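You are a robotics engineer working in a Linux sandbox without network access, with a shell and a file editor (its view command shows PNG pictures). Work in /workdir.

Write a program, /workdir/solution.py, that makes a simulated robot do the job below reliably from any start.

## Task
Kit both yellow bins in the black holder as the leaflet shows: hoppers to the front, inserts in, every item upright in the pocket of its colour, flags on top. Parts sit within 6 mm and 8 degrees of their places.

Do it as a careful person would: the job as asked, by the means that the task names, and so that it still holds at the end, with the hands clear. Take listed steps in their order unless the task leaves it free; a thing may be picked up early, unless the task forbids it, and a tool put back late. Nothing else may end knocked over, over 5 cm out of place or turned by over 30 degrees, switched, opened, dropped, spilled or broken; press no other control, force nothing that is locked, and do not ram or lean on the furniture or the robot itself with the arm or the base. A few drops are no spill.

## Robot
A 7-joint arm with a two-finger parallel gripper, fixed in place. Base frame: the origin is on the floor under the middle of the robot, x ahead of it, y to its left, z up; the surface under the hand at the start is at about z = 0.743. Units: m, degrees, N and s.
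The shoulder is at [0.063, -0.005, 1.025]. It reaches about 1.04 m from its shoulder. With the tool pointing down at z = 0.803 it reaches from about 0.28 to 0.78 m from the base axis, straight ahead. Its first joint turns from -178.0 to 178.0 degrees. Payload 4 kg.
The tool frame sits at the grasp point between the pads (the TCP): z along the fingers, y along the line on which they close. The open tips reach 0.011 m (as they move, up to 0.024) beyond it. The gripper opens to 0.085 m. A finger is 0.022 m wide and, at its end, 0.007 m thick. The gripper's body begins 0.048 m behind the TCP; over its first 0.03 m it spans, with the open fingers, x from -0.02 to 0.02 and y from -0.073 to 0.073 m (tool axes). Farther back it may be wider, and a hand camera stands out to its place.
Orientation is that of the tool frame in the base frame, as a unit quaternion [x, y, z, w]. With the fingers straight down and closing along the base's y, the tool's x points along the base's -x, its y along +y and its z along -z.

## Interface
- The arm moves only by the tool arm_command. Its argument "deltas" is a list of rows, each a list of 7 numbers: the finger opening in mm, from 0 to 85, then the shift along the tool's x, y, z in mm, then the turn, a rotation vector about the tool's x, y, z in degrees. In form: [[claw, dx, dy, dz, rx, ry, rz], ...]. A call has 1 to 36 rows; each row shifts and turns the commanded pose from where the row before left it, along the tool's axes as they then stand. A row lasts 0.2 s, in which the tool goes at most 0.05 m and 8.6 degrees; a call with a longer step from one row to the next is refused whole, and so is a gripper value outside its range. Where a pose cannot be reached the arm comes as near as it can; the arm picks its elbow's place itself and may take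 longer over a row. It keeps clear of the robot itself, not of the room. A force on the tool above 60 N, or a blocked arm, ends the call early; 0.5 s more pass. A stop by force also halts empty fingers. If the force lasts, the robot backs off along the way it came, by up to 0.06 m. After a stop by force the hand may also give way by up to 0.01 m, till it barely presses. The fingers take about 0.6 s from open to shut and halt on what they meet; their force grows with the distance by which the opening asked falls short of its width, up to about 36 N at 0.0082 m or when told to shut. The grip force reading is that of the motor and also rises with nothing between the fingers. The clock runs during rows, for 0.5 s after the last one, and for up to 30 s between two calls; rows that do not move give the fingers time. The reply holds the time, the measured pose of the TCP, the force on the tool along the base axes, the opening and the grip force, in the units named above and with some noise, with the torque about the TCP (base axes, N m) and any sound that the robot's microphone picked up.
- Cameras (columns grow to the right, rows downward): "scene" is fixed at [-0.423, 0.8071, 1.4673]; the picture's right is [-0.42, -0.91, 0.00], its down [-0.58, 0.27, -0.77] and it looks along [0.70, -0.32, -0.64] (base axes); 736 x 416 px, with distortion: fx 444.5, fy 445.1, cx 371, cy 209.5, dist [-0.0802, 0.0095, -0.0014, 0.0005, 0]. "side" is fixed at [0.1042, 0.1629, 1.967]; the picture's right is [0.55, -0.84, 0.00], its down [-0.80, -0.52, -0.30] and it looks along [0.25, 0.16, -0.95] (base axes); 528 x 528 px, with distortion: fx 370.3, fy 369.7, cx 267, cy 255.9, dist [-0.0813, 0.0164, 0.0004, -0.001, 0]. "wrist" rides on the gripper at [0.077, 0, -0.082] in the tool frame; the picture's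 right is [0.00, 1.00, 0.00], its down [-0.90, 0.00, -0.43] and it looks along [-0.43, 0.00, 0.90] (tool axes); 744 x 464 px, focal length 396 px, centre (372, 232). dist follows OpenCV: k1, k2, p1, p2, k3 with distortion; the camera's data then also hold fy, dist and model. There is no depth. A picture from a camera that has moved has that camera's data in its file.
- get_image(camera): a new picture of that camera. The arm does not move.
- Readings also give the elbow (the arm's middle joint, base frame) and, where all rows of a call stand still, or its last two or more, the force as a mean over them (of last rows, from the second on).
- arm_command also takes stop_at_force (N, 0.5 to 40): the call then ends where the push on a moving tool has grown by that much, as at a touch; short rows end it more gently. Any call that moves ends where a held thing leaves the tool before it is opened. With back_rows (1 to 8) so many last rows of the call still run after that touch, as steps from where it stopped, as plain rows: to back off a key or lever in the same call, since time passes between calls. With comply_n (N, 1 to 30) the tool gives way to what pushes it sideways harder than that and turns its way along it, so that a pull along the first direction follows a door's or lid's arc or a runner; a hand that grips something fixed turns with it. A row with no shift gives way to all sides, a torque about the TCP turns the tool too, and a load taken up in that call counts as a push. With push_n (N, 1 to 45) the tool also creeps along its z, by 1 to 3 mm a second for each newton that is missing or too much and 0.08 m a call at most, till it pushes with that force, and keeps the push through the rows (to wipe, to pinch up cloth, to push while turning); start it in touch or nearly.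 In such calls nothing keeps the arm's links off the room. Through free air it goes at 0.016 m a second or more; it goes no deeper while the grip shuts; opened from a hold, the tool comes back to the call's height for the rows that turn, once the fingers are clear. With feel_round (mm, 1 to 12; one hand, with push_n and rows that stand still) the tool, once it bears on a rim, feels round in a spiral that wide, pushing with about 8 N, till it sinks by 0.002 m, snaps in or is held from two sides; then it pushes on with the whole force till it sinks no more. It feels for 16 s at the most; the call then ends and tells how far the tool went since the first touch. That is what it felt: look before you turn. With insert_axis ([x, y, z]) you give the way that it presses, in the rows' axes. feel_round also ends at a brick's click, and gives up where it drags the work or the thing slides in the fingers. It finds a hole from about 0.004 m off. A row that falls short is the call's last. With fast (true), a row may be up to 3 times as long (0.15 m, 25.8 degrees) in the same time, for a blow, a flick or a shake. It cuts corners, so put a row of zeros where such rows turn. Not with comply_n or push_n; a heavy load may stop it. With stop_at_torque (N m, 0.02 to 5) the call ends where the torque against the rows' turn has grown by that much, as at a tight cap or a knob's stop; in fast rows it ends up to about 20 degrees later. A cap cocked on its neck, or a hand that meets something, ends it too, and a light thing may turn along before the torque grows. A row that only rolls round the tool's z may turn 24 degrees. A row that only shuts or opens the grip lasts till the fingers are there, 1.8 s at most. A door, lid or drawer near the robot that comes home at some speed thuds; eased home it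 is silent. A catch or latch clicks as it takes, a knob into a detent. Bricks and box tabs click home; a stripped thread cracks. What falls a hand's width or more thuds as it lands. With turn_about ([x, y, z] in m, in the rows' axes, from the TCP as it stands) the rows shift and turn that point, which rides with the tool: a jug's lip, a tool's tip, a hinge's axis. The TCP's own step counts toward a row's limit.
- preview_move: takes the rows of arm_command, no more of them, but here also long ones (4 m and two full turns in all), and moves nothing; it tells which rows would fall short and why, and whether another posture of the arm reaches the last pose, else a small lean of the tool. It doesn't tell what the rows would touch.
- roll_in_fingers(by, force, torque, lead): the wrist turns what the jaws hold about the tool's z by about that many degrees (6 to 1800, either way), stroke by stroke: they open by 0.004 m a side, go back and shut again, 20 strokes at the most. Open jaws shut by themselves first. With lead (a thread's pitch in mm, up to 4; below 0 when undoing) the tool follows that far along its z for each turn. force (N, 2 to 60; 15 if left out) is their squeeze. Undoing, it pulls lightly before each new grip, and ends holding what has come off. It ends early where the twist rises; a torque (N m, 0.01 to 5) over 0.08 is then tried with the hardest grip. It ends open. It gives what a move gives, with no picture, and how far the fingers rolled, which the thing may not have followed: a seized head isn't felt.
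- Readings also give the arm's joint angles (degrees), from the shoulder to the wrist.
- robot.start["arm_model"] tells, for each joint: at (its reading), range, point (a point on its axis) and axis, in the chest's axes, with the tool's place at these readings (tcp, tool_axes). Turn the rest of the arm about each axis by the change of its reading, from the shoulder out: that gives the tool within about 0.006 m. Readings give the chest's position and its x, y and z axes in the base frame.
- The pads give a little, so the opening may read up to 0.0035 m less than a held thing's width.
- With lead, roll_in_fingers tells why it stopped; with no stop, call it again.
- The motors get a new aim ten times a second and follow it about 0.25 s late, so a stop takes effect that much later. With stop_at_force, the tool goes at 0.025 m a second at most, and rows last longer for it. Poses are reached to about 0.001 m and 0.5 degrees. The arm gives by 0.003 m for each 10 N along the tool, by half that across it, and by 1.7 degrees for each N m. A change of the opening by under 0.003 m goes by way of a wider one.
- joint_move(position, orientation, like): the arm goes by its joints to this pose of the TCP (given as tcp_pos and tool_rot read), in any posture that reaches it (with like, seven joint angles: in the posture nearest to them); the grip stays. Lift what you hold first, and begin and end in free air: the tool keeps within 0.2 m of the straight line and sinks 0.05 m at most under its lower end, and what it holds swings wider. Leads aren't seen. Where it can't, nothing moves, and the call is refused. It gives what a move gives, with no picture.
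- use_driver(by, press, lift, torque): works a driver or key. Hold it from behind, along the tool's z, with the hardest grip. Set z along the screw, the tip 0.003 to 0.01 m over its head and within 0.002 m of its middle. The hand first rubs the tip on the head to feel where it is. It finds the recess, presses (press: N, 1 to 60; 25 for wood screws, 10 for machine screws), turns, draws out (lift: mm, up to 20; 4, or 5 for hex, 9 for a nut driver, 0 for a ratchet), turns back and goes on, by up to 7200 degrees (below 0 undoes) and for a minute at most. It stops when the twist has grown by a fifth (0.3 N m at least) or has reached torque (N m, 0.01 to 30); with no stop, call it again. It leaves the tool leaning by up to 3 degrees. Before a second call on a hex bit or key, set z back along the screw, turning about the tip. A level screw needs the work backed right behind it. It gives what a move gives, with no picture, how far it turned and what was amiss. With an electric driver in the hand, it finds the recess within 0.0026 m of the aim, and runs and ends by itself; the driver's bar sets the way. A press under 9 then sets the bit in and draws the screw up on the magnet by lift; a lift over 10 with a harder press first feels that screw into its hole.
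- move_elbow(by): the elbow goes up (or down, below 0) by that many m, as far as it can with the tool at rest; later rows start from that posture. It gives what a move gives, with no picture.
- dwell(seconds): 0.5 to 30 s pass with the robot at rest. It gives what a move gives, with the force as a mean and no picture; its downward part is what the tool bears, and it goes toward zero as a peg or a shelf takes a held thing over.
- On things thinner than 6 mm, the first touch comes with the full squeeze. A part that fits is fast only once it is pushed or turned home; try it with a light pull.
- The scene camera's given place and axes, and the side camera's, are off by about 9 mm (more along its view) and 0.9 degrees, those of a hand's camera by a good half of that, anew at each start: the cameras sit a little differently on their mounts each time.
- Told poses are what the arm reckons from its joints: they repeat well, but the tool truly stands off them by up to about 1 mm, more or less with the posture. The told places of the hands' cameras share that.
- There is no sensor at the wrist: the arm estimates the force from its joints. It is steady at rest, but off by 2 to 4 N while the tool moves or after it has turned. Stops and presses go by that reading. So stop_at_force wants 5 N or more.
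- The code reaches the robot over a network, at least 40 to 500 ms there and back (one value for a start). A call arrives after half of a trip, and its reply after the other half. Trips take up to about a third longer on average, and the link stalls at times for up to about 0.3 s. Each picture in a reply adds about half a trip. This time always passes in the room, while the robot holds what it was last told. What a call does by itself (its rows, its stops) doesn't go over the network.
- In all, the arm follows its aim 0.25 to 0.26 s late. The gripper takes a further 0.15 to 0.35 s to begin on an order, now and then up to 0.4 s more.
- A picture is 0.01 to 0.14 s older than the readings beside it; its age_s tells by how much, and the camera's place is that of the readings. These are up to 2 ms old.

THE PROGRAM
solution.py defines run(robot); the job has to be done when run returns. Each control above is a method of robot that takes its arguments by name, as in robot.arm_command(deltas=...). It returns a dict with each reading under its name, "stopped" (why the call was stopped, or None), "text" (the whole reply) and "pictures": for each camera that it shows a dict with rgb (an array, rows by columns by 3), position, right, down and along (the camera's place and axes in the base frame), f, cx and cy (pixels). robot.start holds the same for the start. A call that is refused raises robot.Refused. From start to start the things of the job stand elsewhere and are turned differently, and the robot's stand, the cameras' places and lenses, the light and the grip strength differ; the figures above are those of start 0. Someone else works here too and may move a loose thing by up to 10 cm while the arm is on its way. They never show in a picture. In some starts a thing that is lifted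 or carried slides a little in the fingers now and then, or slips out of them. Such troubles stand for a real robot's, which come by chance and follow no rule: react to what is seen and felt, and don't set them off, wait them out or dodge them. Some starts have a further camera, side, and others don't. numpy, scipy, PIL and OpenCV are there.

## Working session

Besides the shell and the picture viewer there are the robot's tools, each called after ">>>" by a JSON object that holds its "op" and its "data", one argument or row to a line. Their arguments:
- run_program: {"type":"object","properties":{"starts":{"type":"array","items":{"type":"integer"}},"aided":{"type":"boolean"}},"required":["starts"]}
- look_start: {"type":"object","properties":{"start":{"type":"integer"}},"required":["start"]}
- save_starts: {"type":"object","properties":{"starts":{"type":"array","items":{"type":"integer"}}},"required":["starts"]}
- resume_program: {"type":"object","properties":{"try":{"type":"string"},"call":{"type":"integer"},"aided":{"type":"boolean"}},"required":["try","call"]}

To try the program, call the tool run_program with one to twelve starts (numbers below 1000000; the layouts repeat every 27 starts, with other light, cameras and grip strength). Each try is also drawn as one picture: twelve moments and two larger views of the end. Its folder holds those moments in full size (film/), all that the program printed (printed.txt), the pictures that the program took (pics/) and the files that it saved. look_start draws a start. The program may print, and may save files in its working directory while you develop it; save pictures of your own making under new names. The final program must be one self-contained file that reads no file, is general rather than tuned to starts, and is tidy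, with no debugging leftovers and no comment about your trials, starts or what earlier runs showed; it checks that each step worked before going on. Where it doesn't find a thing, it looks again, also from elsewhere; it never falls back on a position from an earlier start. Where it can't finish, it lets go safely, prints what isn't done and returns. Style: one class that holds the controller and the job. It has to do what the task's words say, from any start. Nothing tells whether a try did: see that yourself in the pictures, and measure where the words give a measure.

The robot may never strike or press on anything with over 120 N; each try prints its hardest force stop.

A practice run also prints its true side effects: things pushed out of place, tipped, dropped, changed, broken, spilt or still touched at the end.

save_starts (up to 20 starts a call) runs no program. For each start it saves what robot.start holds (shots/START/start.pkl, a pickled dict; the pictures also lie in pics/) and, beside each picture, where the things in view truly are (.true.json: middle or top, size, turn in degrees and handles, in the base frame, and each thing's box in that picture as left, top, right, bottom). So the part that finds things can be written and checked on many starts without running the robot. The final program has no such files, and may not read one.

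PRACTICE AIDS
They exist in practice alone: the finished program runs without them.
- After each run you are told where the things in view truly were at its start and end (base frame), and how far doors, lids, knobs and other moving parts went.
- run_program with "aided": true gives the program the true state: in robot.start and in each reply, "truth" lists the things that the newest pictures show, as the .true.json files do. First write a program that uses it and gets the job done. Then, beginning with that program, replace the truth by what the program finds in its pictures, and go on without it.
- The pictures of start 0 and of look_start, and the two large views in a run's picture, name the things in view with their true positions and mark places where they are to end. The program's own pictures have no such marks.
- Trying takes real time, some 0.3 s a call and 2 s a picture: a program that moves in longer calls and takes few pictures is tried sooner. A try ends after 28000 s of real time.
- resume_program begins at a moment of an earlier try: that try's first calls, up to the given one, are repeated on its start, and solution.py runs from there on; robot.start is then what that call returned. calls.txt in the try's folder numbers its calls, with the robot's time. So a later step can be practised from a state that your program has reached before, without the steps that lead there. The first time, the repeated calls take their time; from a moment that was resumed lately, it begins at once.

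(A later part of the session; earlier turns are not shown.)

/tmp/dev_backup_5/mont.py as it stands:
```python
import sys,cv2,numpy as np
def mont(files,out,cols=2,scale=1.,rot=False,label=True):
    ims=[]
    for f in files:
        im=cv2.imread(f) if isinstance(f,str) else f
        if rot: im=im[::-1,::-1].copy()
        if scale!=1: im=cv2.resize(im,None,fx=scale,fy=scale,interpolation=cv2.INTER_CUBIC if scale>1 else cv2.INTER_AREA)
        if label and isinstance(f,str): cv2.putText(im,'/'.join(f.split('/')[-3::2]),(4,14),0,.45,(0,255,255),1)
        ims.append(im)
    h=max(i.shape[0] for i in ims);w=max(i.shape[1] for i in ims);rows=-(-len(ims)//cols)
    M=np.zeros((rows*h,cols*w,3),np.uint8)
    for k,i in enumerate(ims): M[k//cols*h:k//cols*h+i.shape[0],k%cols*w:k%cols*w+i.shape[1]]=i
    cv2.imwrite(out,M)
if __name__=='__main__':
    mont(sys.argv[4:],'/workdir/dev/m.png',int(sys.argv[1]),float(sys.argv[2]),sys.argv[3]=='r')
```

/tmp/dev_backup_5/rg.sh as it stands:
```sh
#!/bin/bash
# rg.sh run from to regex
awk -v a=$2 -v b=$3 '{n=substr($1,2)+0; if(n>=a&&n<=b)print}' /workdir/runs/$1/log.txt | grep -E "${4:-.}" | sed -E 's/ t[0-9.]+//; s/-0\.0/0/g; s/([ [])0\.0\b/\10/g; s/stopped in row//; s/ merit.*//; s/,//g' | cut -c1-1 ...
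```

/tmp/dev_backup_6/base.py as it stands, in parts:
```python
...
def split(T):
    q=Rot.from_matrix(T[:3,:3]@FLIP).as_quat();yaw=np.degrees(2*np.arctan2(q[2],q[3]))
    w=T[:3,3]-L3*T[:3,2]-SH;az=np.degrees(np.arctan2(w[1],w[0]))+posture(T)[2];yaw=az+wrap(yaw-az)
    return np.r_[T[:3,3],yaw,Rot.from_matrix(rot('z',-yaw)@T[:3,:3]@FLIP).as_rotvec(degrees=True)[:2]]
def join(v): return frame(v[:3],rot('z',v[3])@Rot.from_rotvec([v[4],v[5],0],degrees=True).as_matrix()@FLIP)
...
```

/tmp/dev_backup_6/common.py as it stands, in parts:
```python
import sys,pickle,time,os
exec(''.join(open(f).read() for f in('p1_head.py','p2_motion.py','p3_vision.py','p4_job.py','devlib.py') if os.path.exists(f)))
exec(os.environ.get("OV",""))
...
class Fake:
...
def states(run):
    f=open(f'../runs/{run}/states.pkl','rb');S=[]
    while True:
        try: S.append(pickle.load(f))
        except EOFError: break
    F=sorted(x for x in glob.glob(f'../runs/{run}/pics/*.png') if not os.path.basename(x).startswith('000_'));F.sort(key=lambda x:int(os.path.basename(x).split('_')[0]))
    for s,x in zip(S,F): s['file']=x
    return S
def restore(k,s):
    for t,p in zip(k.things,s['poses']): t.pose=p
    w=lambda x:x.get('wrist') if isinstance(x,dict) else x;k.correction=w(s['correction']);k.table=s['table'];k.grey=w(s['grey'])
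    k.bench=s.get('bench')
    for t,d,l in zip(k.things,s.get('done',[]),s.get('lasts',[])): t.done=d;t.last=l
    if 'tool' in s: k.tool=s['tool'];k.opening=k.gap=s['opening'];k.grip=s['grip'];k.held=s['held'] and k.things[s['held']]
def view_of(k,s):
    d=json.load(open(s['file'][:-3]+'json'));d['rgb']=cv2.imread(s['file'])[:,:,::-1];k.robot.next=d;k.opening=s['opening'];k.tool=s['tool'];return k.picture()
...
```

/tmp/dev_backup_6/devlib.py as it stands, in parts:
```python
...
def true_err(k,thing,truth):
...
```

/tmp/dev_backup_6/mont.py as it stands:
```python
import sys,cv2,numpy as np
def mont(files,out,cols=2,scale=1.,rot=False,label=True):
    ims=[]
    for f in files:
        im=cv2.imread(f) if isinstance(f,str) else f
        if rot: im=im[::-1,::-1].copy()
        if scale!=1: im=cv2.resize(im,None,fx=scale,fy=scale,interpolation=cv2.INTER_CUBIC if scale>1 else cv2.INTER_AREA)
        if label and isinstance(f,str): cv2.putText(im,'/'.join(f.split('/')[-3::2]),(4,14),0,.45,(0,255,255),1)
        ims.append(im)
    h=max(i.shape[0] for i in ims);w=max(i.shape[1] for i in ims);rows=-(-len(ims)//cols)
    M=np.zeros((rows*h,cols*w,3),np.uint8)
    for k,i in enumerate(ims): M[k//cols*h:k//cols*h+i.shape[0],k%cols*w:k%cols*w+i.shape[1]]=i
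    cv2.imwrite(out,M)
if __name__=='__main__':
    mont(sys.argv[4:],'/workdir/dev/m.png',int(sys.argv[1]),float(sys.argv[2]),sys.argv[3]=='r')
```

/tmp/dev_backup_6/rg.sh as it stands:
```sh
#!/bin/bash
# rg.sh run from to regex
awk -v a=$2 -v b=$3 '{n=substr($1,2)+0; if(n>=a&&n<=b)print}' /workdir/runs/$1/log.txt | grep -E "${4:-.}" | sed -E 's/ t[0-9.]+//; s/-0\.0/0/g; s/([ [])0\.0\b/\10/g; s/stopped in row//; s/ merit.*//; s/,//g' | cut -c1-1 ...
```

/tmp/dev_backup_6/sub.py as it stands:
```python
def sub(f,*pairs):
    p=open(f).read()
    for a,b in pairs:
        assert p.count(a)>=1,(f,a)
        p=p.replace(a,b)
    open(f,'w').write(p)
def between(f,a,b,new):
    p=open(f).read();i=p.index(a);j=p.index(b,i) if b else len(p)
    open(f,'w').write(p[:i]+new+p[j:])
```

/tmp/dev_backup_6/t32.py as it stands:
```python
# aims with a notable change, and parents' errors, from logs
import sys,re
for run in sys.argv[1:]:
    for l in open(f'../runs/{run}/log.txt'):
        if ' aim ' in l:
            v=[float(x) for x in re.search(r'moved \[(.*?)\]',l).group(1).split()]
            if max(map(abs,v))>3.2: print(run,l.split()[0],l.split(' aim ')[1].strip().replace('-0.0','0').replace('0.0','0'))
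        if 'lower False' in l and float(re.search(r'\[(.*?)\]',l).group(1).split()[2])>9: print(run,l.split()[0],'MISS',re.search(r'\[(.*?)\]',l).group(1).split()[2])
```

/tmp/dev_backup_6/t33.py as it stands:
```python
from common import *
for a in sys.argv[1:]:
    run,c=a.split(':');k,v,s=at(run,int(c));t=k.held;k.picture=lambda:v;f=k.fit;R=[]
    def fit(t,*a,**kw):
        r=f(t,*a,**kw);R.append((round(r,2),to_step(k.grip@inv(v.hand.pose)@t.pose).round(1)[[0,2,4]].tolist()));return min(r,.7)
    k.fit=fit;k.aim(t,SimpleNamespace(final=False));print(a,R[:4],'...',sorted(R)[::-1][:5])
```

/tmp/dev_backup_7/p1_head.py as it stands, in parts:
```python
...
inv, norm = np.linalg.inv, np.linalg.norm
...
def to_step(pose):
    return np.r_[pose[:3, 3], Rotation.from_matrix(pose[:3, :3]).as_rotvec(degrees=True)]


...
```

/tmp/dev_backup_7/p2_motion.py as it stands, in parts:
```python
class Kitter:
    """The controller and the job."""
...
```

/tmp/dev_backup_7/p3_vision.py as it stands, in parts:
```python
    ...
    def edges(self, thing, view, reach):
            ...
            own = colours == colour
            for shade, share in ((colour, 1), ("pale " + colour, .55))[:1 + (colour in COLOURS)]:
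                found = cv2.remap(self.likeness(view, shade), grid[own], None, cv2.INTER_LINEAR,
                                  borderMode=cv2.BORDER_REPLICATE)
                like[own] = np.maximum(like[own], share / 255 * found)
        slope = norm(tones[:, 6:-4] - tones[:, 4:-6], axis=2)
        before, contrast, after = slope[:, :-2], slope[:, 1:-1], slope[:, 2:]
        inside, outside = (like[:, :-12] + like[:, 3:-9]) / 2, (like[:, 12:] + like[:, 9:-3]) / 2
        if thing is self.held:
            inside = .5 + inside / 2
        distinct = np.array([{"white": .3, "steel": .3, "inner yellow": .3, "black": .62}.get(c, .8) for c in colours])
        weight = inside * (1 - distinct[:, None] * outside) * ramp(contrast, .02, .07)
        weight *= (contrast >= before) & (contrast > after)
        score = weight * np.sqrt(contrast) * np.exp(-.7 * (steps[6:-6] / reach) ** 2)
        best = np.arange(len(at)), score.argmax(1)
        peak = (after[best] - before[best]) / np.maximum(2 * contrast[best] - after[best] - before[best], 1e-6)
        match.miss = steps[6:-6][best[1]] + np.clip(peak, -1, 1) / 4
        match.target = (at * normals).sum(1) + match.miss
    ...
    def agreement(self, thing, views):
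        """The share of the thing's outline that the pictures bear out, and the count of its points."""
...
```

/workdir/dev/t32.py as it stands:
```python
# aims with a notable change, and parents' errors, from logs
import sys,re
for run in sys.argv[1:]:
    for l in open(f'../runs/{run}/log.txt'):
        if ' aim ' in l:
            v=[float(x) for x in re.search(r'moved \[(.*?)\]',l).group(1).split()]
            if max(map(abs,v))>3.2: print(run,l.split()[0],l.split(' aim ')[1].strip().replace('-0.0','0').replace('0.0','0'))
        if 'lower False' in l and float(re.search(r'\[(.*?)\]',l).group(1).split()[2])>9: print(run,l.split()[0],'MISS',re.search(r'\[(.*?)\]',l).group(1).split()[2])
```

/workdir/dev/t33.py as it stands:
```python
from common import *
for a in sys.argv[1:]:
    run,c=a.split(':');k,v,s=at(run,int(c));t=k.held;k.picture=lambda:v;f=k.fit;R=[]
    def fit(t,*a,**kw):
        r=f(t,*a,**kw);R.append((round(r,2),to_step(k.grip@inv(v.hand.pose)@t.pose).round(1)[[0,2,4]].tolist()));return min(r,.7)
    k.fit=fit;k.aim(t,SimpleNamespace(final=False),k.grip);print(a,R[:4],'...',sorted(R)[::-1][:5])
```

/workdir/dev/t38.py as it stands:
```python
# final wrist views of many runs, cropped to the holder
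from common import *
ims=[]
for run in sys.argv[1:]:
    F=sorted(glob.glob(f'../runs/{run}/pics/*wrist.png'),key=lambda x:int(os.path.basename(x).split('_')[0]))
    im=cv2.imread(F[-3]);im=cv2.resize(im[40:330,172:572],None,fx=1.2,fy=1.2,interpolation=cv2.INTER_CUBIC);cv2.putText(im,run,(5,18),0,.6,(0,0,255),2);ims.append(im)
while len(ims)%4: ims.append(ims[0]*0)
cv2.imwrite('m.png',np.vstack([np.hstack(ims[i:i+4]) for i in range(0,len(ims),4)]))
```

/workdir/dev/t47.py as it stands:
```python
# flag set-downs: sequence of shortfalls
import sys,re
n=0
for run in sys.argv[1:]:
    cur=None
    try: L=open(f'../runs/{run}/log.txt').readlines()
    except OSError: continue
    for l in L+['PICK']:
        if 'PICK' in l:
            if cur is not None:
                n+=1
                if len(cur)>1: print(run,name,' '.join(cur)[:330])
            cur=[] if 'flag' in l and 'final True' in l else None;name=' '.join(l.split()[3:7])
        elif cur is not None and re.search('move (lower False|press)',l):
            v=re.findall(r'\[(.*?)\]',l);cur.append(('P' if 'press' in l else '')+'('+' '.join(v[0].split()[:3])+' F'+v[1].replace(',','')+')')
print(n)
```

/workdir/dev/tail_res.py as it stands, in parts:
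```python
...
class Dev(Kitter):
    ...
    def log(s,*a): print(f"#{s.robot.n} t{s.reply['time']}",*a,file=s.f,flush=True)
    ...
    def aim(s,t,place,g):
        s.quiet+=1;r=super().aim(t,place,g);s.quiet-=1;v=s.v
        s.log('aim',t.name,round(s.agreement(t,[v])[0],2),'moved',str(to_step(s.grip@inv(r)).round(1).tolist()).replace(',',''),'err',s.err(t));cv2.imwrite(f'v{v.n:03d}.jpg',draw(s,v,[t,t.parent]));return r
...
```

View /workdir/dev/m.png

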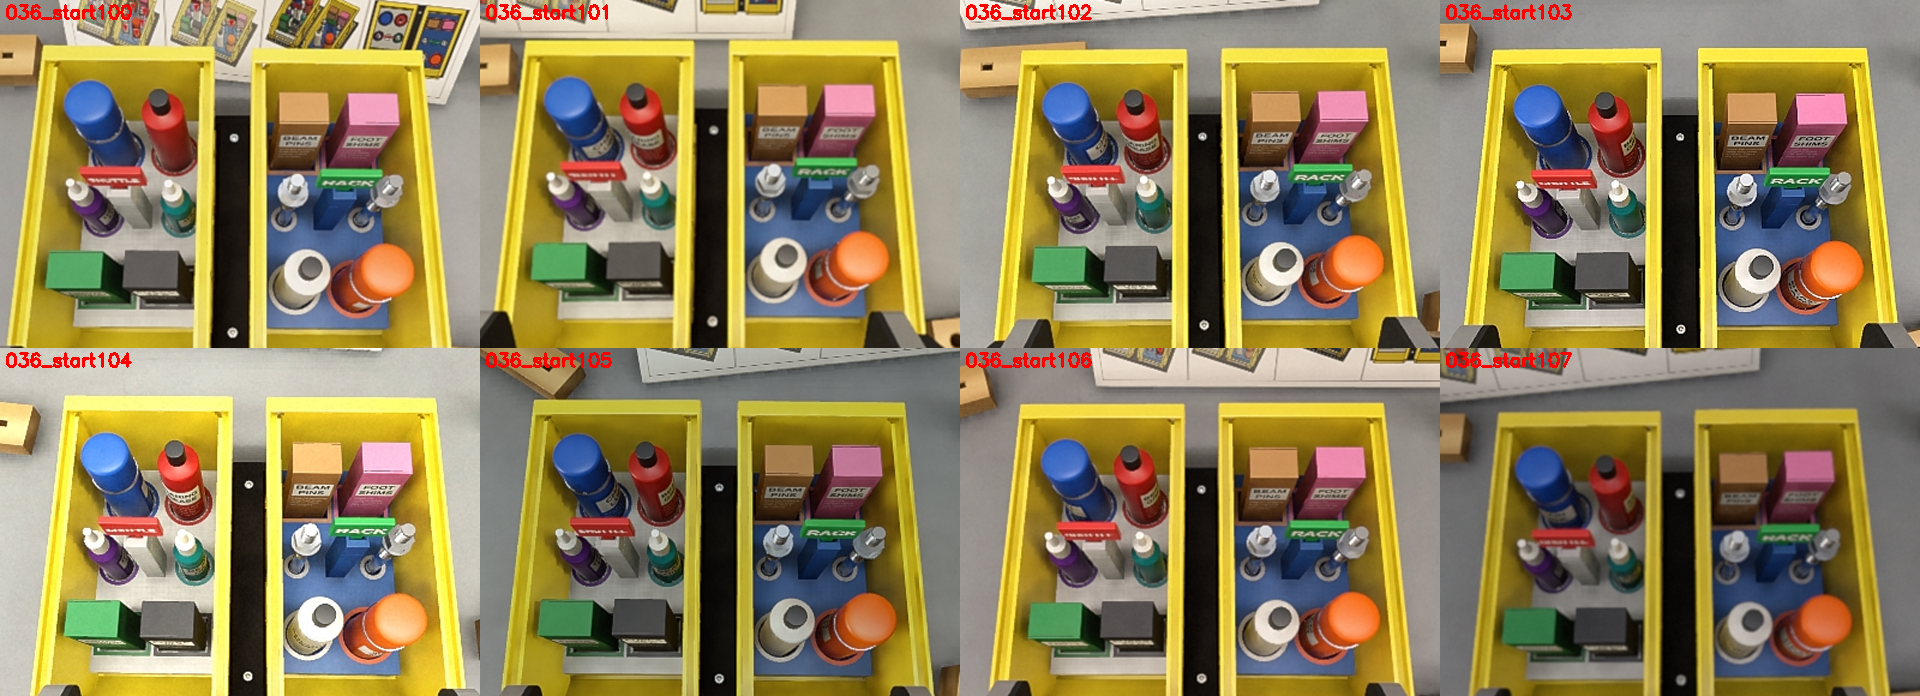

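>>> {"op": "run_program", "data": {
  "starts": [108,109,110,111,112,113,114,115]
}}

```text
start 108: the program ran to its end; ended at 1107 s after 512 calls; force stops 0; side effects: none; picture: runs/037_start108/film.png
truly, at the start (base frame, m): pocket insert middle [0.238, 0.609, 0.802], turned 45.0 degrees; kit bin middle [0.047, 0.734, 0.803], turned -57.0 degrees; chain spray can middle [0.242, 0.449, 0.804], turned 40.0 degrees; grease cartridge middle [0.517, 0.137, 0.806], turned -124.0 degrees; threadlocker bottle middle [0.647, -0.013, 0.801], turned -17.0 degrees; oil bottle middle [0.157, 0.454, 0.801], turned -65.0 degrees; sensor carton middle [0.667, 0.036, 0.799], turned 137.0 degrees; fuse carton middle [0.382, 0.753, 0.799], turned -31.0 degrees; kit flag middle [0.349, 0.646, 0.767], turned -45.0 degrees; pocket insert middle [0.697, 0.172, 0.802], turned 47.0 degrees; kit bin middle [0.873, 0.032, 0.803], turned -55.0 degrees; safety pin carton middle [0.7, -0.122, 0.799], turned -104.0 degrees; shim carton middle [0.204, 0.505, 0.799], turned -48.0 degrees; floor anchor middle [0.486, 0.085, 0.811], turned -48.0 degrees; floor anchor middle [0.527, 0.041, 0.811], turned -45.0 degrees; resin cartridge middle [0.179, 0.366, 0.806], turned -41.0 degrees
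truly, at the end (base frame, m): pocket insert middle [0.356, 0.404, 0.812], turned -45.0 degrees; kit bin middle [0.346, 0.397, 0.809], turned 135.0 degrees; chain spray can middle [0.383, 0.47, 0.818], turned 52.0 degrees; grease cartridge middle [0.423, 0.431, 0.82], turned -90.0 degrees; threadlocker bottle middle [0.33, 0.43, 0.815], turned -52.0 degrees; oil bottle middle [0.383, 0.378, 0.815], turned -5.0 degrees; sensor carton middle [0.29, 0.377, 0.813], turned -45.0 degrees; fuse carton middle [0.331, 0.337, 0.813], turned 135.0 degrees; kit flag middle [0.357, 0.404, 0.88], turned -45.0 degrees; pocket insert middle [0.477, 0.284, 0.812], turned -45.0 degrees; kit bin middle [0.469, 0.276, 0.809], turned 135.0 degrees; safety pin carton middle [0.504, 0.351, 0.813], turned 135.0 degrees; shim carton middle [0.544, 0.312, 0.813], turned 136.0 degrees; floor anchor middle [0.503, 0.258, 0.819], turned -96.0 degrees; floor anchor middle [0.451, 0.31, 0.819], turned -91.0 degrees; resin cartridge middle [0.411, 0.258, 0.82], turned -105.0 degrees
purple bottle: slipped out of the fingers
green carton: slipped out of the fingers
black carton: slipped out of the fingers
Both kits are complete.

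start 109: the program ran to its end; ended at 834 s after 390 calls; force stops 0; side effects: none; picture: runs/037_start109/film.png
truly, at the start (base frame, m): pocket insert middle [0.547, 0.196, 0.802], turned -3.0 degrees; kit bin middle [0.564, 0.456, 0.803], turned 85.0 degrees; chain spray can middle [0.437, 0.118, 0.804], turned -158.0 degrees; grease cartridge middle [0.435, -0.331, 0.806], turned -110.0 degrees; threadlocker bottle middle [0.414, -0.461, 0.801], turned -87.0 degrees; oil bottle middle [0.368, 0.19, 0.801], turned -89.0 degrees; sensor carton middle [0.657, -0.259, 0.799], turned 31.0 degrees; fuse carton middle [0.442, 0.203, 0.799], turned -144.0 degrees; kit flag middle [0.673, 0.169, 0.767], turned -117.0 degrees; pocket insert middle [0.539, -0.428, 0.802], turned -3.0 degrees; kit bin middle [0.489, -0.671, 0.803], turned 98.0 degrees; safety pin carton middle [0.382, -0.516, 0.799], turned -75.0 degrees; shim carton middle [0.361, 0.241, 0.799], turned 143.0 degrees; floor anchor middle [0.373, -0.321, 0.811], turned -99.0 degrees; floor anchor middle [0.365, -0.381, 0.811], turned -96.0 degrees; resin cartridge middle [0.359, 0.137, 0.806], turned 15.0 degrees
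truly, at the end (base frame, m): pocket insert middle [0.485, -0.01, 0.812], turned -90.0 degrees; kit bin middle [0.476, -0.013, 0.809], turned 90.0 degrees; chain spray can middle [0.55, 0.018, 0.818], turned -109.0 degrees; grease cartridge middle [0.55, -0.038, 0.82], turned -156.0 degrees; threadlocker bottle middle [0.485, 0.027, 0.815], turned 79.0 degrees; oil bottle middle [0.485, -0.046, 0.815], turned 122.0 degrees; sensor carton middle [0.42, 0.019, 0.813], turned 90.0 degrees; fuse carton middle [0.419, -0.038, 0.813], turned 90.0 degrees; kit flag middle [0.485, -0.01, 0.88], turned 90.0 degrees; pocket insert middle [0.487, -0.184, 0.812], turned -90.0 degrees; kit bin middle [0.476, -0.185, 0.809], turned 90.0 degrees; safety pin carton middle [0.552, -0.156, 0.813], turned -90.0 degrees; shim carton middle [0.552, -0.213, 0.813], turned 90.0 degrees; floor anchor middle [0.486, -0.147, 0.819], turned -153.0 degrees; floor anchor middle [0.486, -0.222, 0.819], turned -143.0 degrees; resin cartridge middle [0.422, -0.156, 0.82], turned -98.0 degrees
Both kits are complete.

start 110: the program ran to its end; ended at 941 s after 415 calls; force stops 0; side effects: none; picture: runs/037_start110/film.png
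truly, at the start (base frame, m): pocket insert middle [0.309, 0.467, 0.802], turned 45.0 degrees; kit bin middle [0.097, 0.611, 0.803], turned 122.0 degrees; chain spray can middle [0.64, 0.385, 0.804], turned -109.0 degrees; grease cartridge middle [0.577, 0.314, 0.806], turned 100.0 degrees; threadlocker bottle middle [0.663, -0.143, 0.801], turned -60.0 degrees; oil bottle middle [0.197, 0.331, 0.801], turned -44.0 degrees; sensor carton middle [0.629, -0.005, 0.799], turned -48.0 degrees; fuse carton middle [0.301, 0.31, 0.799], turned -170.0 degrees; kit flag middle [0.447, 0.56, 0.767], turned -23.0 degrees; pocket insert middle [0.736, 0.028, 0.802], turned 40.0 degrees; kit bin middle [0.878, -0.171, 0.803], turned 151.0 degrees; safety pin carton middle [0.718, -0.13, 0.799], turned -43.0 degrees; shim carton middle [0.264, 0.377, 0.799], turned 54.0 degrees; floor anchor middle [0.563, -0.038, 0.811], turned -54.0 degrees; floor anchor middle [0.599, -0.086, 0.811], turned -51.0 degrees; resin cartridge middle [0.233, 0.252, 0.806], turned 10.0 degrees
truly, at the end (base frame, m): pocket insert middle [0.426, 0.266, 0.812], turned -45.0 degrees; kit bin middle [0.417, 0.257, 0.809], turned 135.0 degrees; chain spray can middle [0.453, 0.333, 0.818], turned 163.0 degrees; grease cartridge middle [0.493, 0.294, 0.82], turned 23.0 degrees; threadlocker bottle middle [0.399, 0.293, 0.815], turned -111.0 degrees; oil bottle middle [0.452, 0.241, 0.815], turned -166.0 degrees; sensor carton middle [0.361, 0.239, 0.813], turned -45.0 degrees; fuse carton middle [0.4, 0.201, 0.813], turned 135.0 degrees; kit flag middle [0.426, 0.267, 0.88], turned -45.0 degrees; pocket insert middle [0.549, 0.144, 0.812], turned -45.0 degrees; kit bin middle [0.54, 0.135, 0.809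], turned 135.0 degrees; safety pin carton middle [0.576, 0.211, 0.813], turned -45.0 degrees; shim carton middle [0.616, 0.171, 0.813], turned -46.0 degrees; floor anchor middle [0.523, 0.171, 0.819], turned -92.0 degrees; floor anchor middle [0.576, 0.118, 0.819], turned -87.0 degrees; resin cartridge middle [0.483, 0.118, 0.82], turned -56.0 degrees
Both kits are complete.

start 111: the program ran to its end; ended at 1001 s after 439 calls; force stops 0; side effects: none; picture: runs/037_start111/film.png
truly, at the start (base frame, m): pocket insert middle [0.238, 0.609, 0.802], turned 45.0 degrees; kit bin middle [0.103, 0.789, 0.803], turned 126.0 degrees; chain spray can middle [0.215, 0.49, 0.804], turned 51.0 degrees; grease cartridge middle [0.487, 0.134, 0.806], turned -118.0 degrees; threadlocker bottle middle [0.569, -0.014, 0.801], turned -38.0 degrees; oil bottle middle [0.15, 0.478, 0.801], turned -67.0 degrees; sensor carton middle [0.625, 0.386, 0.799], turned 0.0 degrees; fuse carton middle [0.245, 0.294, 0.799], turned 145.0 degrees; kit flag middle [0.368, 0.69, 0.767], turned -65.0 degrees; pocket insert middle [0.673, 0.163, 0.802], turned 41.0 degrees; kit bin middle [0.865, 0.02, 0.803], turned 136.0 degrees; safety pin carton middle [0.665, -0.025, 0.799], turned -62.0 degrees; shim carton middle [0.056, 0.504, 0.799], turned -6.0 degrees; floor anchor middle [0.563, 0.104, 0.811], turned -38.0 degrees; floor anchor middle [0.611, 0.069, 0.811], turned -35.0 degrees; resin cartridge middle [0.188, 0.421, 0.806], turned 117.0 degrees
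truly, at the end (base frame, m): pocket insert middle [0.355, 0.408, 0.812], turned -45.0 degrees; kit bin middle [0.346, 0.399, 0.809], turned 135.0 degrees; chain spray can middle [0.382, 0.475, 0.818], turned 125.0 degrees; grease cartridge middle [0.421, 0.436, 0.82], turned 49.0 degrees; threadlocker bottle middle [0.329, 0.435, 0.815], turned 102.0 degrees; oil bottle middle [0.382, 0.382, 0.815], turned 29.0 degrees; sensor carton middle [0.289, 0.381, 0.813], turned 135.0 degrees; fuse carton middle [0.329, 0.342, 0.813], turned 135.0 degrees; kit flag middle [0.355, 0.409, 0.88], turned -45.0 degrees; pocket insert middle [0.475, 0.284, 0.812], turned -45.0 degrees; kit bin middle [0.467, 0.276, 0.809], turned 135.0 degrees; safety pin carton middle [0.501, 0.351, 0.813], turned -45.0 degrees; shim carton middle [0.541, 0.312, 0.813], turned 134.0 degrees; floor anchor middle [0.449, 0.31, 0.819], turned -95.0 degrees; floor anchor middle [0.501, 0.258, 0.819], turned -94.0 degrees; resin cartridge middle [0.408, 0.258, 0.82], turned -28.0 degrees
Both kits are complete.

start 112: the program ran to its end; ended at 949 s after 408 calls; force stops 0; side effects: none; picture: runs/037_start112/film.png
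truly, at the start (base frame, m): pocket insert middle [0.167, 0.609, 0.802], turned 45.0 degrees; kit bin middle [-0.016, 0.736, 0.803], turned 127.0 degrees; chain spray can middle [0.149, 0.468, 0.804], turned 165.0 degrees; grease cartridge middle [0.615, 0.37, 0.806], turned -68.0 degrees; threadlocker bottle middle [0.494, 0.01, 0.801], turned -51.0 degrees; oil bottle middle [0.018, 0.495, 0.801], turned -36.0 degrees; sensor carton middle [0.504, 0.112, 0.799], turned -30.0 degrees; fuse carton middle [0.39, 0.497, 0.799], turned -39.0 degrees; kit flag middle [0.297, 0.688, 0.767], turned -45.0 degrees; pocket insert middle [0.634, 0.156, 0.802], turned 52.0 degrees; kit bin middle [0.755, -0.037, 0.803], turned 147.0 degrees; safety pin carton middle [0.616, 0.028, 0.799], turned -60.0 degrees; shim carton middle [0.088, 0.535, 0.799], turned -18.0 degrees; floor anchor middle [0.411, 0.104, 0.811], turned -55.0 degrees; floor anchor middle [0.447, 0.056, 0.811], turned -52.0 degrees; resin cartridge middle [0.112, 0.354, 0.806], turned -118.0 degrees
truly, at the end (base frame, m): pocket insert middle [0.284, 0.405, 0.812], turned -45.0 degrees; kit bin middle [0.276, 0.397, 0.809], turned 135.0 degrees; chain spray can middle [0.311, 0.472, 0.818], turned -131.0 degrees; grease cartridge middle [0.351, 0.432, 0.82], turned 41.0 degrees; threadlocker bottle middle [0.258, 0.431, 0.815], turned 89.0 degrees; oil bottle middle [0.31, 0.378, 0.815], turned 6.0 degrees; sensor carton middle [0.218, 0.379, 0.813], turned 135.0 degrees; fuse carton middle [0.257, 0.34, 0.813], turned -45.0 degrees; kit flag middle [0.285, 0.405, 0.88], turned -45.0 degrees; pocket insert middle [0.405, 0.283, 0.812], turned -45.0 degrees; kit bin middle [0.398, 0.275, 0.809],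 turned 135.0 degrees; safety pin carton middle [0.433, 0.349, 0.813], turned -45.0 degrees; shim carton middle [0.473, 0.308, 0.813], turned 135.0 degrees; floor anchor middle [0.379, 0.308, 0.819], turned -120.0 degrees; floor anchor middle [0.431, 0.256, 0.819], turned -103.0 degrees; resin cartridge middle [0.338, 0.256, 0.82], turned 175.0 degrees
Both kits are complete.

start 113: the program ran to its end; ended at 853 s after 390 calls; force stops 0; side effects: none; picture: runs/037_start113/film.png
truly, at the start (base frame, m): pocket insert middle [0.296, 0.481, 0.802], turned 45.0 degrees; kit bin middle [0.08, 0.606, 0.803], turned 149.0 degrees; chain spray can middle [0.321, 0.308, 0.804], turned -95.0 degrees; grease cartridge middle [0.576, 0.028, 0.806], turned 161.0 degrees; threadlocker bottle middle [0.689, -0.069, 0.801], turned -46.0 degrees; oil bottle middle [0.176, 0.321, 0.801], turned -44.0 degrees; sensor carton middle [0.642, -0.039, 0.799], turned -44.0 degrees; fuse carton middle [0.174, 0.395, 0.799], turned -26.0 degrees; kit flag middle [0.415, 0.507, 0.767], turned -42.0 degrees; pocket insert middle [0.77, -0.008, 0.802], turned 49.0 degrees; kit bin middle [0.948, -0.13, 0.803], turned -46.0 degrees; safety pin carton middle [0.72, -0.107, 0.799], turned -128.0 degrees; shim carton middle [0.252, 0.339, 0.799], turned -59.0 degrees; floor anchor middle [0.55, -0.048, 0.811], turned -52.0 degrees; floor anchor middle [0.587, -0.094, 0.811], turned -49.0 degrees; resin cartridge middle [0.216, 0.272, 0.806], turned -146.0 degrees
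truly, at the end (base frame, m): pocket insert middle [0.423, 0.261, 0.812], turned -44.0 degrees; kit bin middle [0.416, 0.254, 0.809], turned 135.0 degrees; chain spray can middle [0.448, 0.328, 0.818], turned 86.0 degrees; grease cartridge middle [0.489, 0.288, 0.82], turned 170.0 degrees; threadlocker bottle middle [0.396, 0.287, 0.815], turned -72.0 degrees; oil bottle middle [0.448, 0.235, 0.815], turned -172.0 degrees; sensor carton middle [0.356, 0.232, 0.813], turned -44.0 degrees; fuse carton middle [0.397, 0.194, 0.813], turned 136.0 degrees; kit flag middle [0.422, 0.261, 0.88], turned 136.0 degrees; pocket insert middle [0.544, 0.14, 0.812], turned -45.0 degrees; kit bin middle [0.536, 0.133, 0.809], turned 135.0 degrees; safety pin carton middle [0.57, 0.206, 0.813], turned 135.0 degrees; shim carton middle [0.61, 0.165, 0.813], turned 135.0 degrees; floor anchor middle [0.569, 0.113, 0.819], turned -92.0 degrees; floor anchor middle [0.517, 0.166, 0.819], turned -77.0 degrees; resin cartridge middle [0.476, 0.114, 0.82], turned 109.0 degrees
Both kits are complete.

start 114: the program ran to its end; ended at 1052 s after 451 calls; force stops 0; side effects: none; picture: runs/037_start114/film.png
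truly, at the start (base frame, m): pocket insert middle [0.202, 0.644, 0.802], turned 45.0 degrees; kit bin middle [0.052, 0.835, 0.803], turned 118.0 degrees; chain spray can middle [0.184, 0.498, 0.804], turned -178.0 degrees; grease cartridge middle [0.275, 0.262, 0.806], turned 142.0 degrees; threadlocker bottle middle [0.552, 0.025, 0.801], turned -71.0 degrees; oil bottle middle [0.103, 0.501, 0.801], turned -53.0 degrees; sensor carton middle [0.582, 0.135, 0.799], turned -51.0 degrees; fuse carton middle [0.341, 0.767, 0.799], turned -65.0 degrees; kit flag middle [0.315, 0.682, 0.767], turned -46.0 degrees; pocket insert middle [0.644, 0.203, 0.802], turned 45.0 degrees; kit bin middle [0.811, 0.047, 0.803], turned -30.0 degrees; safety pin carton middle [0.597, 0.07, 0.799], turned 35.0 degrees; shim carton middle [0.119, 0.565, 0.799], turned -22.0 degrees; floor anchor middle [0.49, 0.143, 0.811], turned -60.0 degrees; floor anchor middle [0.521, 0.091, 0.811], turned -57.0 degrees; resin cartridge middle [0.381, 0.623, 0.806], turned 92.0 degrees
truly, at the end (base frame, m): pocket insert middle [0.318, 0.441, 0.812], turned -45.0 degrees; kit bin middle [0.31, 0.432, 0.809], turned 135.0 degrees; chain spray can middle [0.345, 0.507, 0.818], turned -121.0 degrees; grease cartridge middle [0.385, 0.467, 0.82], turned -147.0 degrees; threadlocker bottle middle [0.293, 0.467, 0.815], turned 67.0 degrees; oil bottle middle [0.345, 0.415, 0.815], turned 1.0 degrees; sensor carton middle [0.252, 0.413, 0.813], turned 135.0 degrees; fuse carton middle [0.292, 0.374, 0.813], turned -45.0 degrees; kit flag middle [0.319, 0.44, 0.88], turned -45.0 degrees; pocket insert middle [0.44, 0.317, 0.812], turned -45.0 degrees; kit bin middle [0.432, 0.31, 0.809], turned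 135.0 degrees; safety pin carton middle [0.466, 0.383, 0.813], turned -45.0 degrees; shim carton middle [0.506, 0.344, 0.813], turned 135.0 degrees; floor anchor middle [0.414, 0.343, 0.819], turned -118.0 degrees; floor anchor middle [0.466, 0.291, 0.819], turned -121.0 degrees; resin cartridge middle [0.373, 0.291, 0.82], turned -15.0 degrees
black carton: couldn't be set down there
steel anchor: slipped out of the fingers
Both kits are complete.

start 115: the program ran to its end; ended at 1048 s after 492 calls; force stops 0; side effects: none; picture: runs/037_start115/film.png
truly, at the start (base frame, m): pocket insert middle [0.278, 0.566, 0.802], turned 47.0 degrees; kit bin middle [0.075, 0.724, 0.803], turned -54.0 degrees; chain spray can middle [0.465, 0.498, 0.804], turned 5.0 degrees; grease cartridge middle [0.577, 0.127, 0.806], turned 30.0 degrees; threadlocker bottle middle [0.673, 0.031, 0.801], turned -47.0 degrees; oil bottle middle [0.182, 0.403, 0.801], turned -17.0 degrees; sensor carton middle [0.629, 0.064, 0.799], turned 56.0 degrees; fuse carton middle [0.073, 0.521, 0.799], turned -124.0 degrees; kit flag middle [0.426, 0.619, 0.767], turned -74.0 degrees; pocket insert middle [0.719, 0.146, 0.802], turned 50.0 degrees; kit bin middle [0.892, -0.01, 0.803], turned 150.0 degrees; safety pin carton middle [0.714, 0.337, 0.799], turned 3.0 degrees; shim carton middle [0.11, 0.453, 0.799], turned 39.0 degrees; floor anchor middle [0.517, 0.078, 0.811], turned -54.0 degrees; floor anchor middle [0.553, 0.03, 0.811], turned -51.0 degrees; resin cartridge middle [0.212, 0.317, 0.806], turned 62.0 degrees
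truly, at the end (base frame, m): pocket insert middle [0.391, 0.369, 0.812], turned -45.0 degrees; kit bin middle [0.382, 0.361, 0.809], turned 135.0 degrees; chain spray can middle [0.418, 0.435, 0.818], turned 95.0 degrees; grease cartridge middle [0.458, 0.395, 0.82], turned -18.0 degrees; threadlocker bottle middle [0.365, 0.394, 0.815], turned 92.0 degrees; oil bottle middle [0.417, 0.342, 0.815], turned -146.0 degrees; sensor carton middle [0.325, 0.342, 0.813], turned 135.0 degrees; fuse carton middle [0.365, 0.302, 0.813], turned 135.0 degrees; kit flag middle [0.391, 0.369, 0.88], turned -45.0 degrees; pocket insert middle [0.514, 0.248, 0.812], turned -45.0 degrees; kit bin middle [0.505, 0.241, 0.809], turned 135.0 degrees; safety pin carton middle [0.541, 0.313, 0.813], turned -45.0 degrees; shim carton middle [0.58, 0.273, 0.813], turned -45.0 degrees; floor anchor middle [0.488, 0.273, 0.819], turned -118.0 degrees; floor anchor middle [0.54, 0.221, 0.819], turned -99.0 degrees; resin cartridge middle [0.447, 0.221, 0.82], turned -24.0 degrees
blue can: slipped out of the fingers
blue can: slipped out of the fingers
black carton: slipped out of the fingers
Both kits are complete.
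```

```bash
cd /workdir/dev && python3 t38.py $(ls ../runs | grep ^037) && python3 t32.py $(ls ../runs | grep ^037) | cut -c10-100 | sed 's/ err//;s/moved //' | head -50; python3 t47.py $(ls ../runs | grep ^037)
```

```text
108 #56 yellow bin 0.87 [1.2 2.5 5.5 1.5 -0.6 -0.1]
108 #216 red cartridge 0.97 [2.3 0 -6.3 0 -1.5 0]
108 #218 red cartridge 0.93 [1.5 -0.1 -9.6 -0.1 -1.5 0]
108 #220 MISS 12.1
109 #175 blue can 0.78 [-1.6 1.0 -18.3 0.4 0 0]
109 #177 blue can 0.88 [-1.6 1.4 -24.2 0.6 0 0]
109 #179 MISS 24.9
110 #378 MISS 18.6
110 #400 MISS 18.4
111 #74 yellow bin 0.68 [-1.2 4.9 1.0 1.6 0.4 0.4]
111 #76 yellow bin 0.69 [-1.2 4.9 0.9 1.3 0.4 0.5]
112 #53 yellow bin 0.69 [0.3 3.0 5.1 0.9 0 -0.4]
112 #55 yellow bin 0.52 [2.0 2.3 4.1 0.6 -0.8 -0.3]
114 #52 red cartridge 0.92 [0.3 0.1 -5.2 0.1 0 0]
114 #54 red cartridge 0.96 [0.4 0.1 -4.2 0.1 0.4 0]
114 #92 white insert 0.99 [0 0.3 -5.1 0 0 0]
114 #94 white insert 0.99 [0 0.3 -5.1 0 0 -0.1]
114 #232 black carton 0.67 [43.8 0 15.7 0 -25.1 0]
114 #414 red flag 0.9 [-0.7 0 -8.1 0 0 0]
114 #416 red flag 0.9 [-1.0 0 -7.8 0 0 0]
114 #418 MISS 11.7
115 #74 yellow bin 0.51 [-35.3 1.3 -22.3 0.4 16.3 0.3]
115 #77 yellow bin 0.61 [-35.3 1.2 -23.1 0.1 16.3 0.1]
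115 #79 MISS 14.1
115 #475 green flag 0.88 [0.8 -0.1 -7.4 0 0 0]
115 #477 green flag 0.88 [1.1 0 -6.6 0 0 0]
115 #479 MISS 9.5
037_start110 red flag tilt 0 (0.3 0.1 18.6 F-0.5 0.4 0.0) P(-0.4 -1.0 -15.1 F0.3 -1.2 1.5)
037_start110 green flag tilt 0 (0.4 -0.4 18.4 F-0.7 1.1 2.3) P(1.0 -1.1 -14.9 F-0.4 -1.3 -1.1)
16
```

View /workdir/dev/m.png

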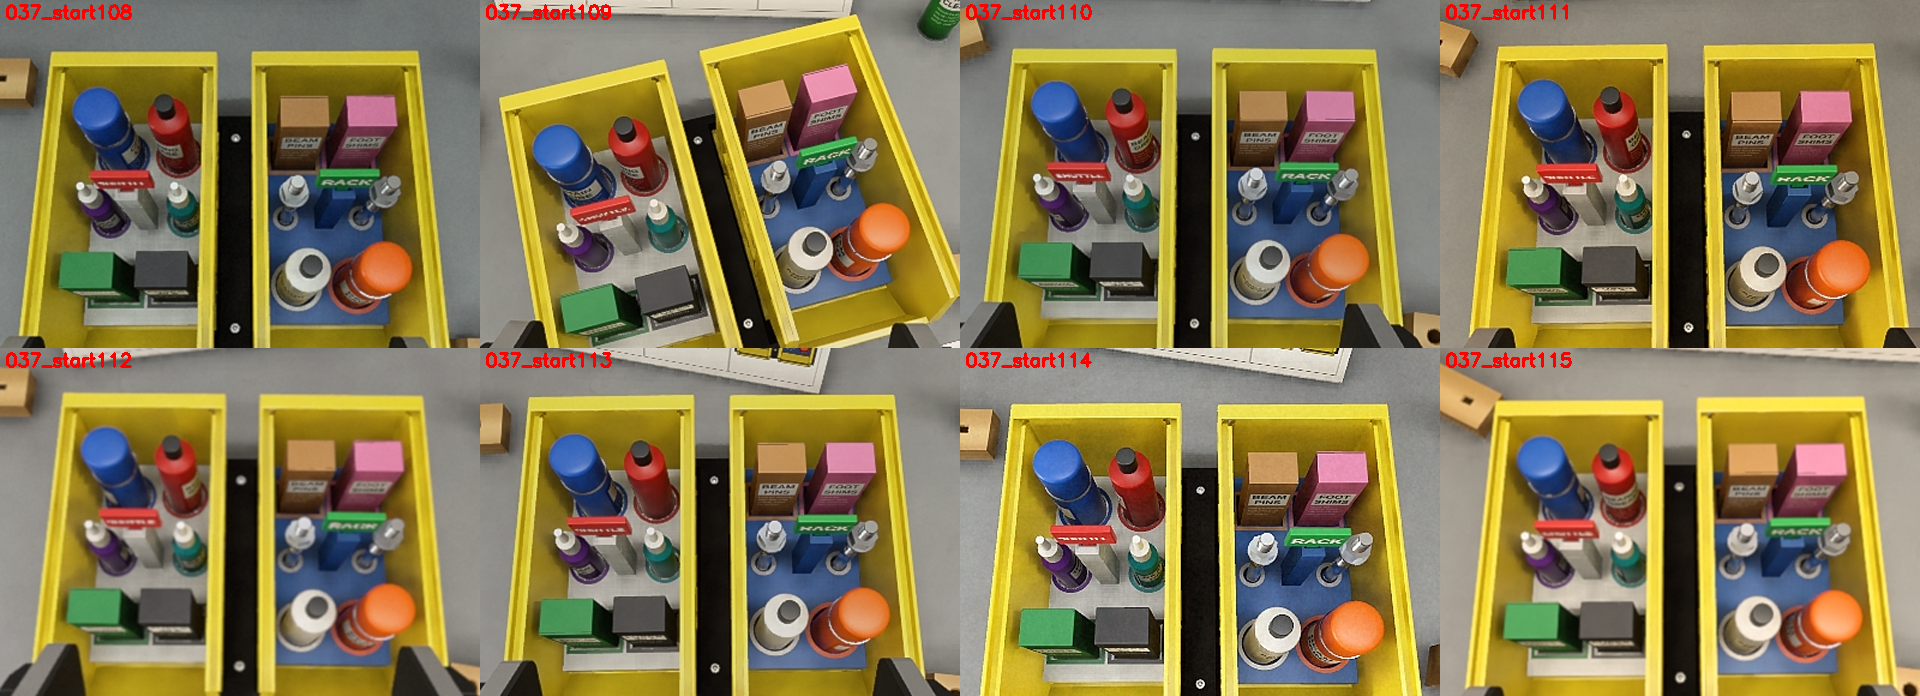

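```bash
cd /workdir/dev && ./rg.sh 037_start114 220 262 'PICK|aim|lower False|LOSE|SAY|shows' | cut -c1-140; python3 t33.py 037_start114:232 | sed 's/np.float64//g'; python3 - <<'E'
import cv2,glob,os
F=[]
for n in (232,234,236):
    f=f'../runs/037_start114/v{n}.jpg'
    if os.path.exists(f): F.append(f)
os.system('python3 mont.py 3 0.6 n '+' '.join(F));print(F)
E
```

```text
#232 aim black carton 0.67 moved [43.8 0 15.7 0 -25.1 0] err 
#235 aim black carton 0.86 moved [0.2 0 -0.6 0 0 0] err 
#237 aim black carton 0.86 moved [0.2 0 -1.0 0 0 0] err 
#243 fit shows black carton 0.92 moved [0.1 -0.5 0 0 0 0] err 
#243 SAY black carton: couldn't be set down there
#244 PICK black carton tilt 0 at [-0. -0.] w 28 depth 0 cant 0 z 111 lean 0 final True
#255 aim black carton 0.91 moved [-0.1 0.4 0.6 0.2 0 0] err 
#257 aim black carton 0.84 moved [-0.4 0.5 0.6 0.3 0 0] err 
037_start114:232 [((0.29), [0.0, -0.1, 0.0]), ((0.29), [-0.1, -0.1, 0.1]), ((0.14), [0.0, 5.0, 0.0]), ((0.14), [-0.0, 5.0, 0.0])] ... [((0.67), [43.8, 15.7, -25.1]), ((0.65), [45.5, 10.4, -25.2]), ((0.64), [38.4, 6.6, -20.6]), ((0.63), [48.1, 1.8, -25.3]), ((0.63), [-32.3, 9.5, 18.0])]
['../runs/037_start114/v232.jpg']
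```

View /workdir/dev/m.png

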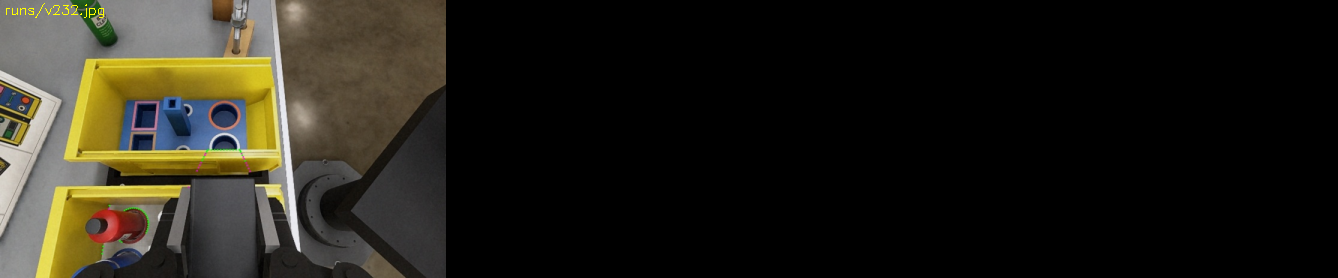

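```bash
cd /workdir/dev && cat > t48.py <<'E'
# replays the aims of one thing
from common import *
import re
R=[]
for run in sys.argv[2:]:
    L=open(f'../runs/{run}/log.txt').readlines();S={s['call']:s for s in states(run)};k=Kitter(Fake(0))
    for l in L:
        if ' aim '+sys.argv[1] in l:
            c=int(l.split()[0][1:]);s=S[c];restore(k,s);k.__dict__.pop('picture',0);v=view_of(k,s);k.picture=lambda:v;t=k.held
            g=k.aim(t,SimpleNamespace(final=False),k.grip);m=to_step(k.grip@inv(g));a=k.agreement(t,[v])[0];R.append(a)
            if np.abs(m).max()>3.5 or a<.55: print(run[1:3]+'/'+run[9:],c,round(a,2),m.round()[[0,2,4]],(true_err(k,t,s['truth']) or '')[:3])
print(len(R),np.mean(R).round(3))
E
RUNS=$(ls ../runs | grep -E '^02[678]|^03[02367]')
(OMP_NUM_THREADS=1 timeout 500 python3 t48.py 'black carton' $RUNS > /tmp/b0.txt 2>&1 &) ; sleep 3; python3 - <<'E'
from sub import sub
sub('p3_vision.py',('        if thing is self.held:\n            inside','        if thing is self.held and thing.colour != "black":\n            inside'))
E
OMP_NUM_THREADS=1 timeout 500 python3 t48.py 'black carton' $RUNS > /tmp/b1.txt 2>&1; sleep 10; cat /tmp/b0.txt; echo; cat /tmp/b1.txt
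```

```text
26/60 243 0.78 [1. 5. 0.] [1.2, -1.3, 4.9]
27/62 264 0.76 [ 5.  1. -3.] [2.3, -1.1, 1.2]
28/70 275 0.88 [ 0. -7.  0.] [1.2, -0.9, -0.2]
32/85 288 0.89 [ 0. -5. -0.] 
32/89 253 0.85 [ 4. -8. -3.] 
32/89 255 0.86 [ 4. -8. -3.] 
33/98 325 0.94 [ 1. -5. -0.] 
33/99 213 0.8 [-10.   1.   5.] 
36/102 231 0.89 [ 0.  7. -0.] 
37/114 232 0.67 [ 44.  16. -25.] 
170 0.903

26/55 213 0.91 [-1. -5.  0.] [0.4, 1.1, -0.4]
28/70 273 0.92 [ 1. -7. -0.] [1.4, -0.4, -0.4]
28/70 275 0.88 [ 0. -7.  0.] [1.2, -0.9, -0.2]
28/72 215 0.84 [-10.   1.   5.] [-4.6, 3.2, 1.7]
32/85 286 0.92 [ 0. -5. -0.] 
32/85 288 0.84 [ 0. -5. -0.] 
32/89 253 0.85 [ 4. -8. -3.] 
32/89 255 0.86 [ 4. -8. -3.] 
33/98 325 0.93 [ 1. -5. -0.] 
33/98 327 0.88 [ 0. -5.  0.] 
33/99 213 0.76 [ 4.  0. -3.] 
33/99 218 0.81 [-10.   1.   5.] 
37/114 232 0.29 [ 0. -0.  0.] 
170 0.887
```

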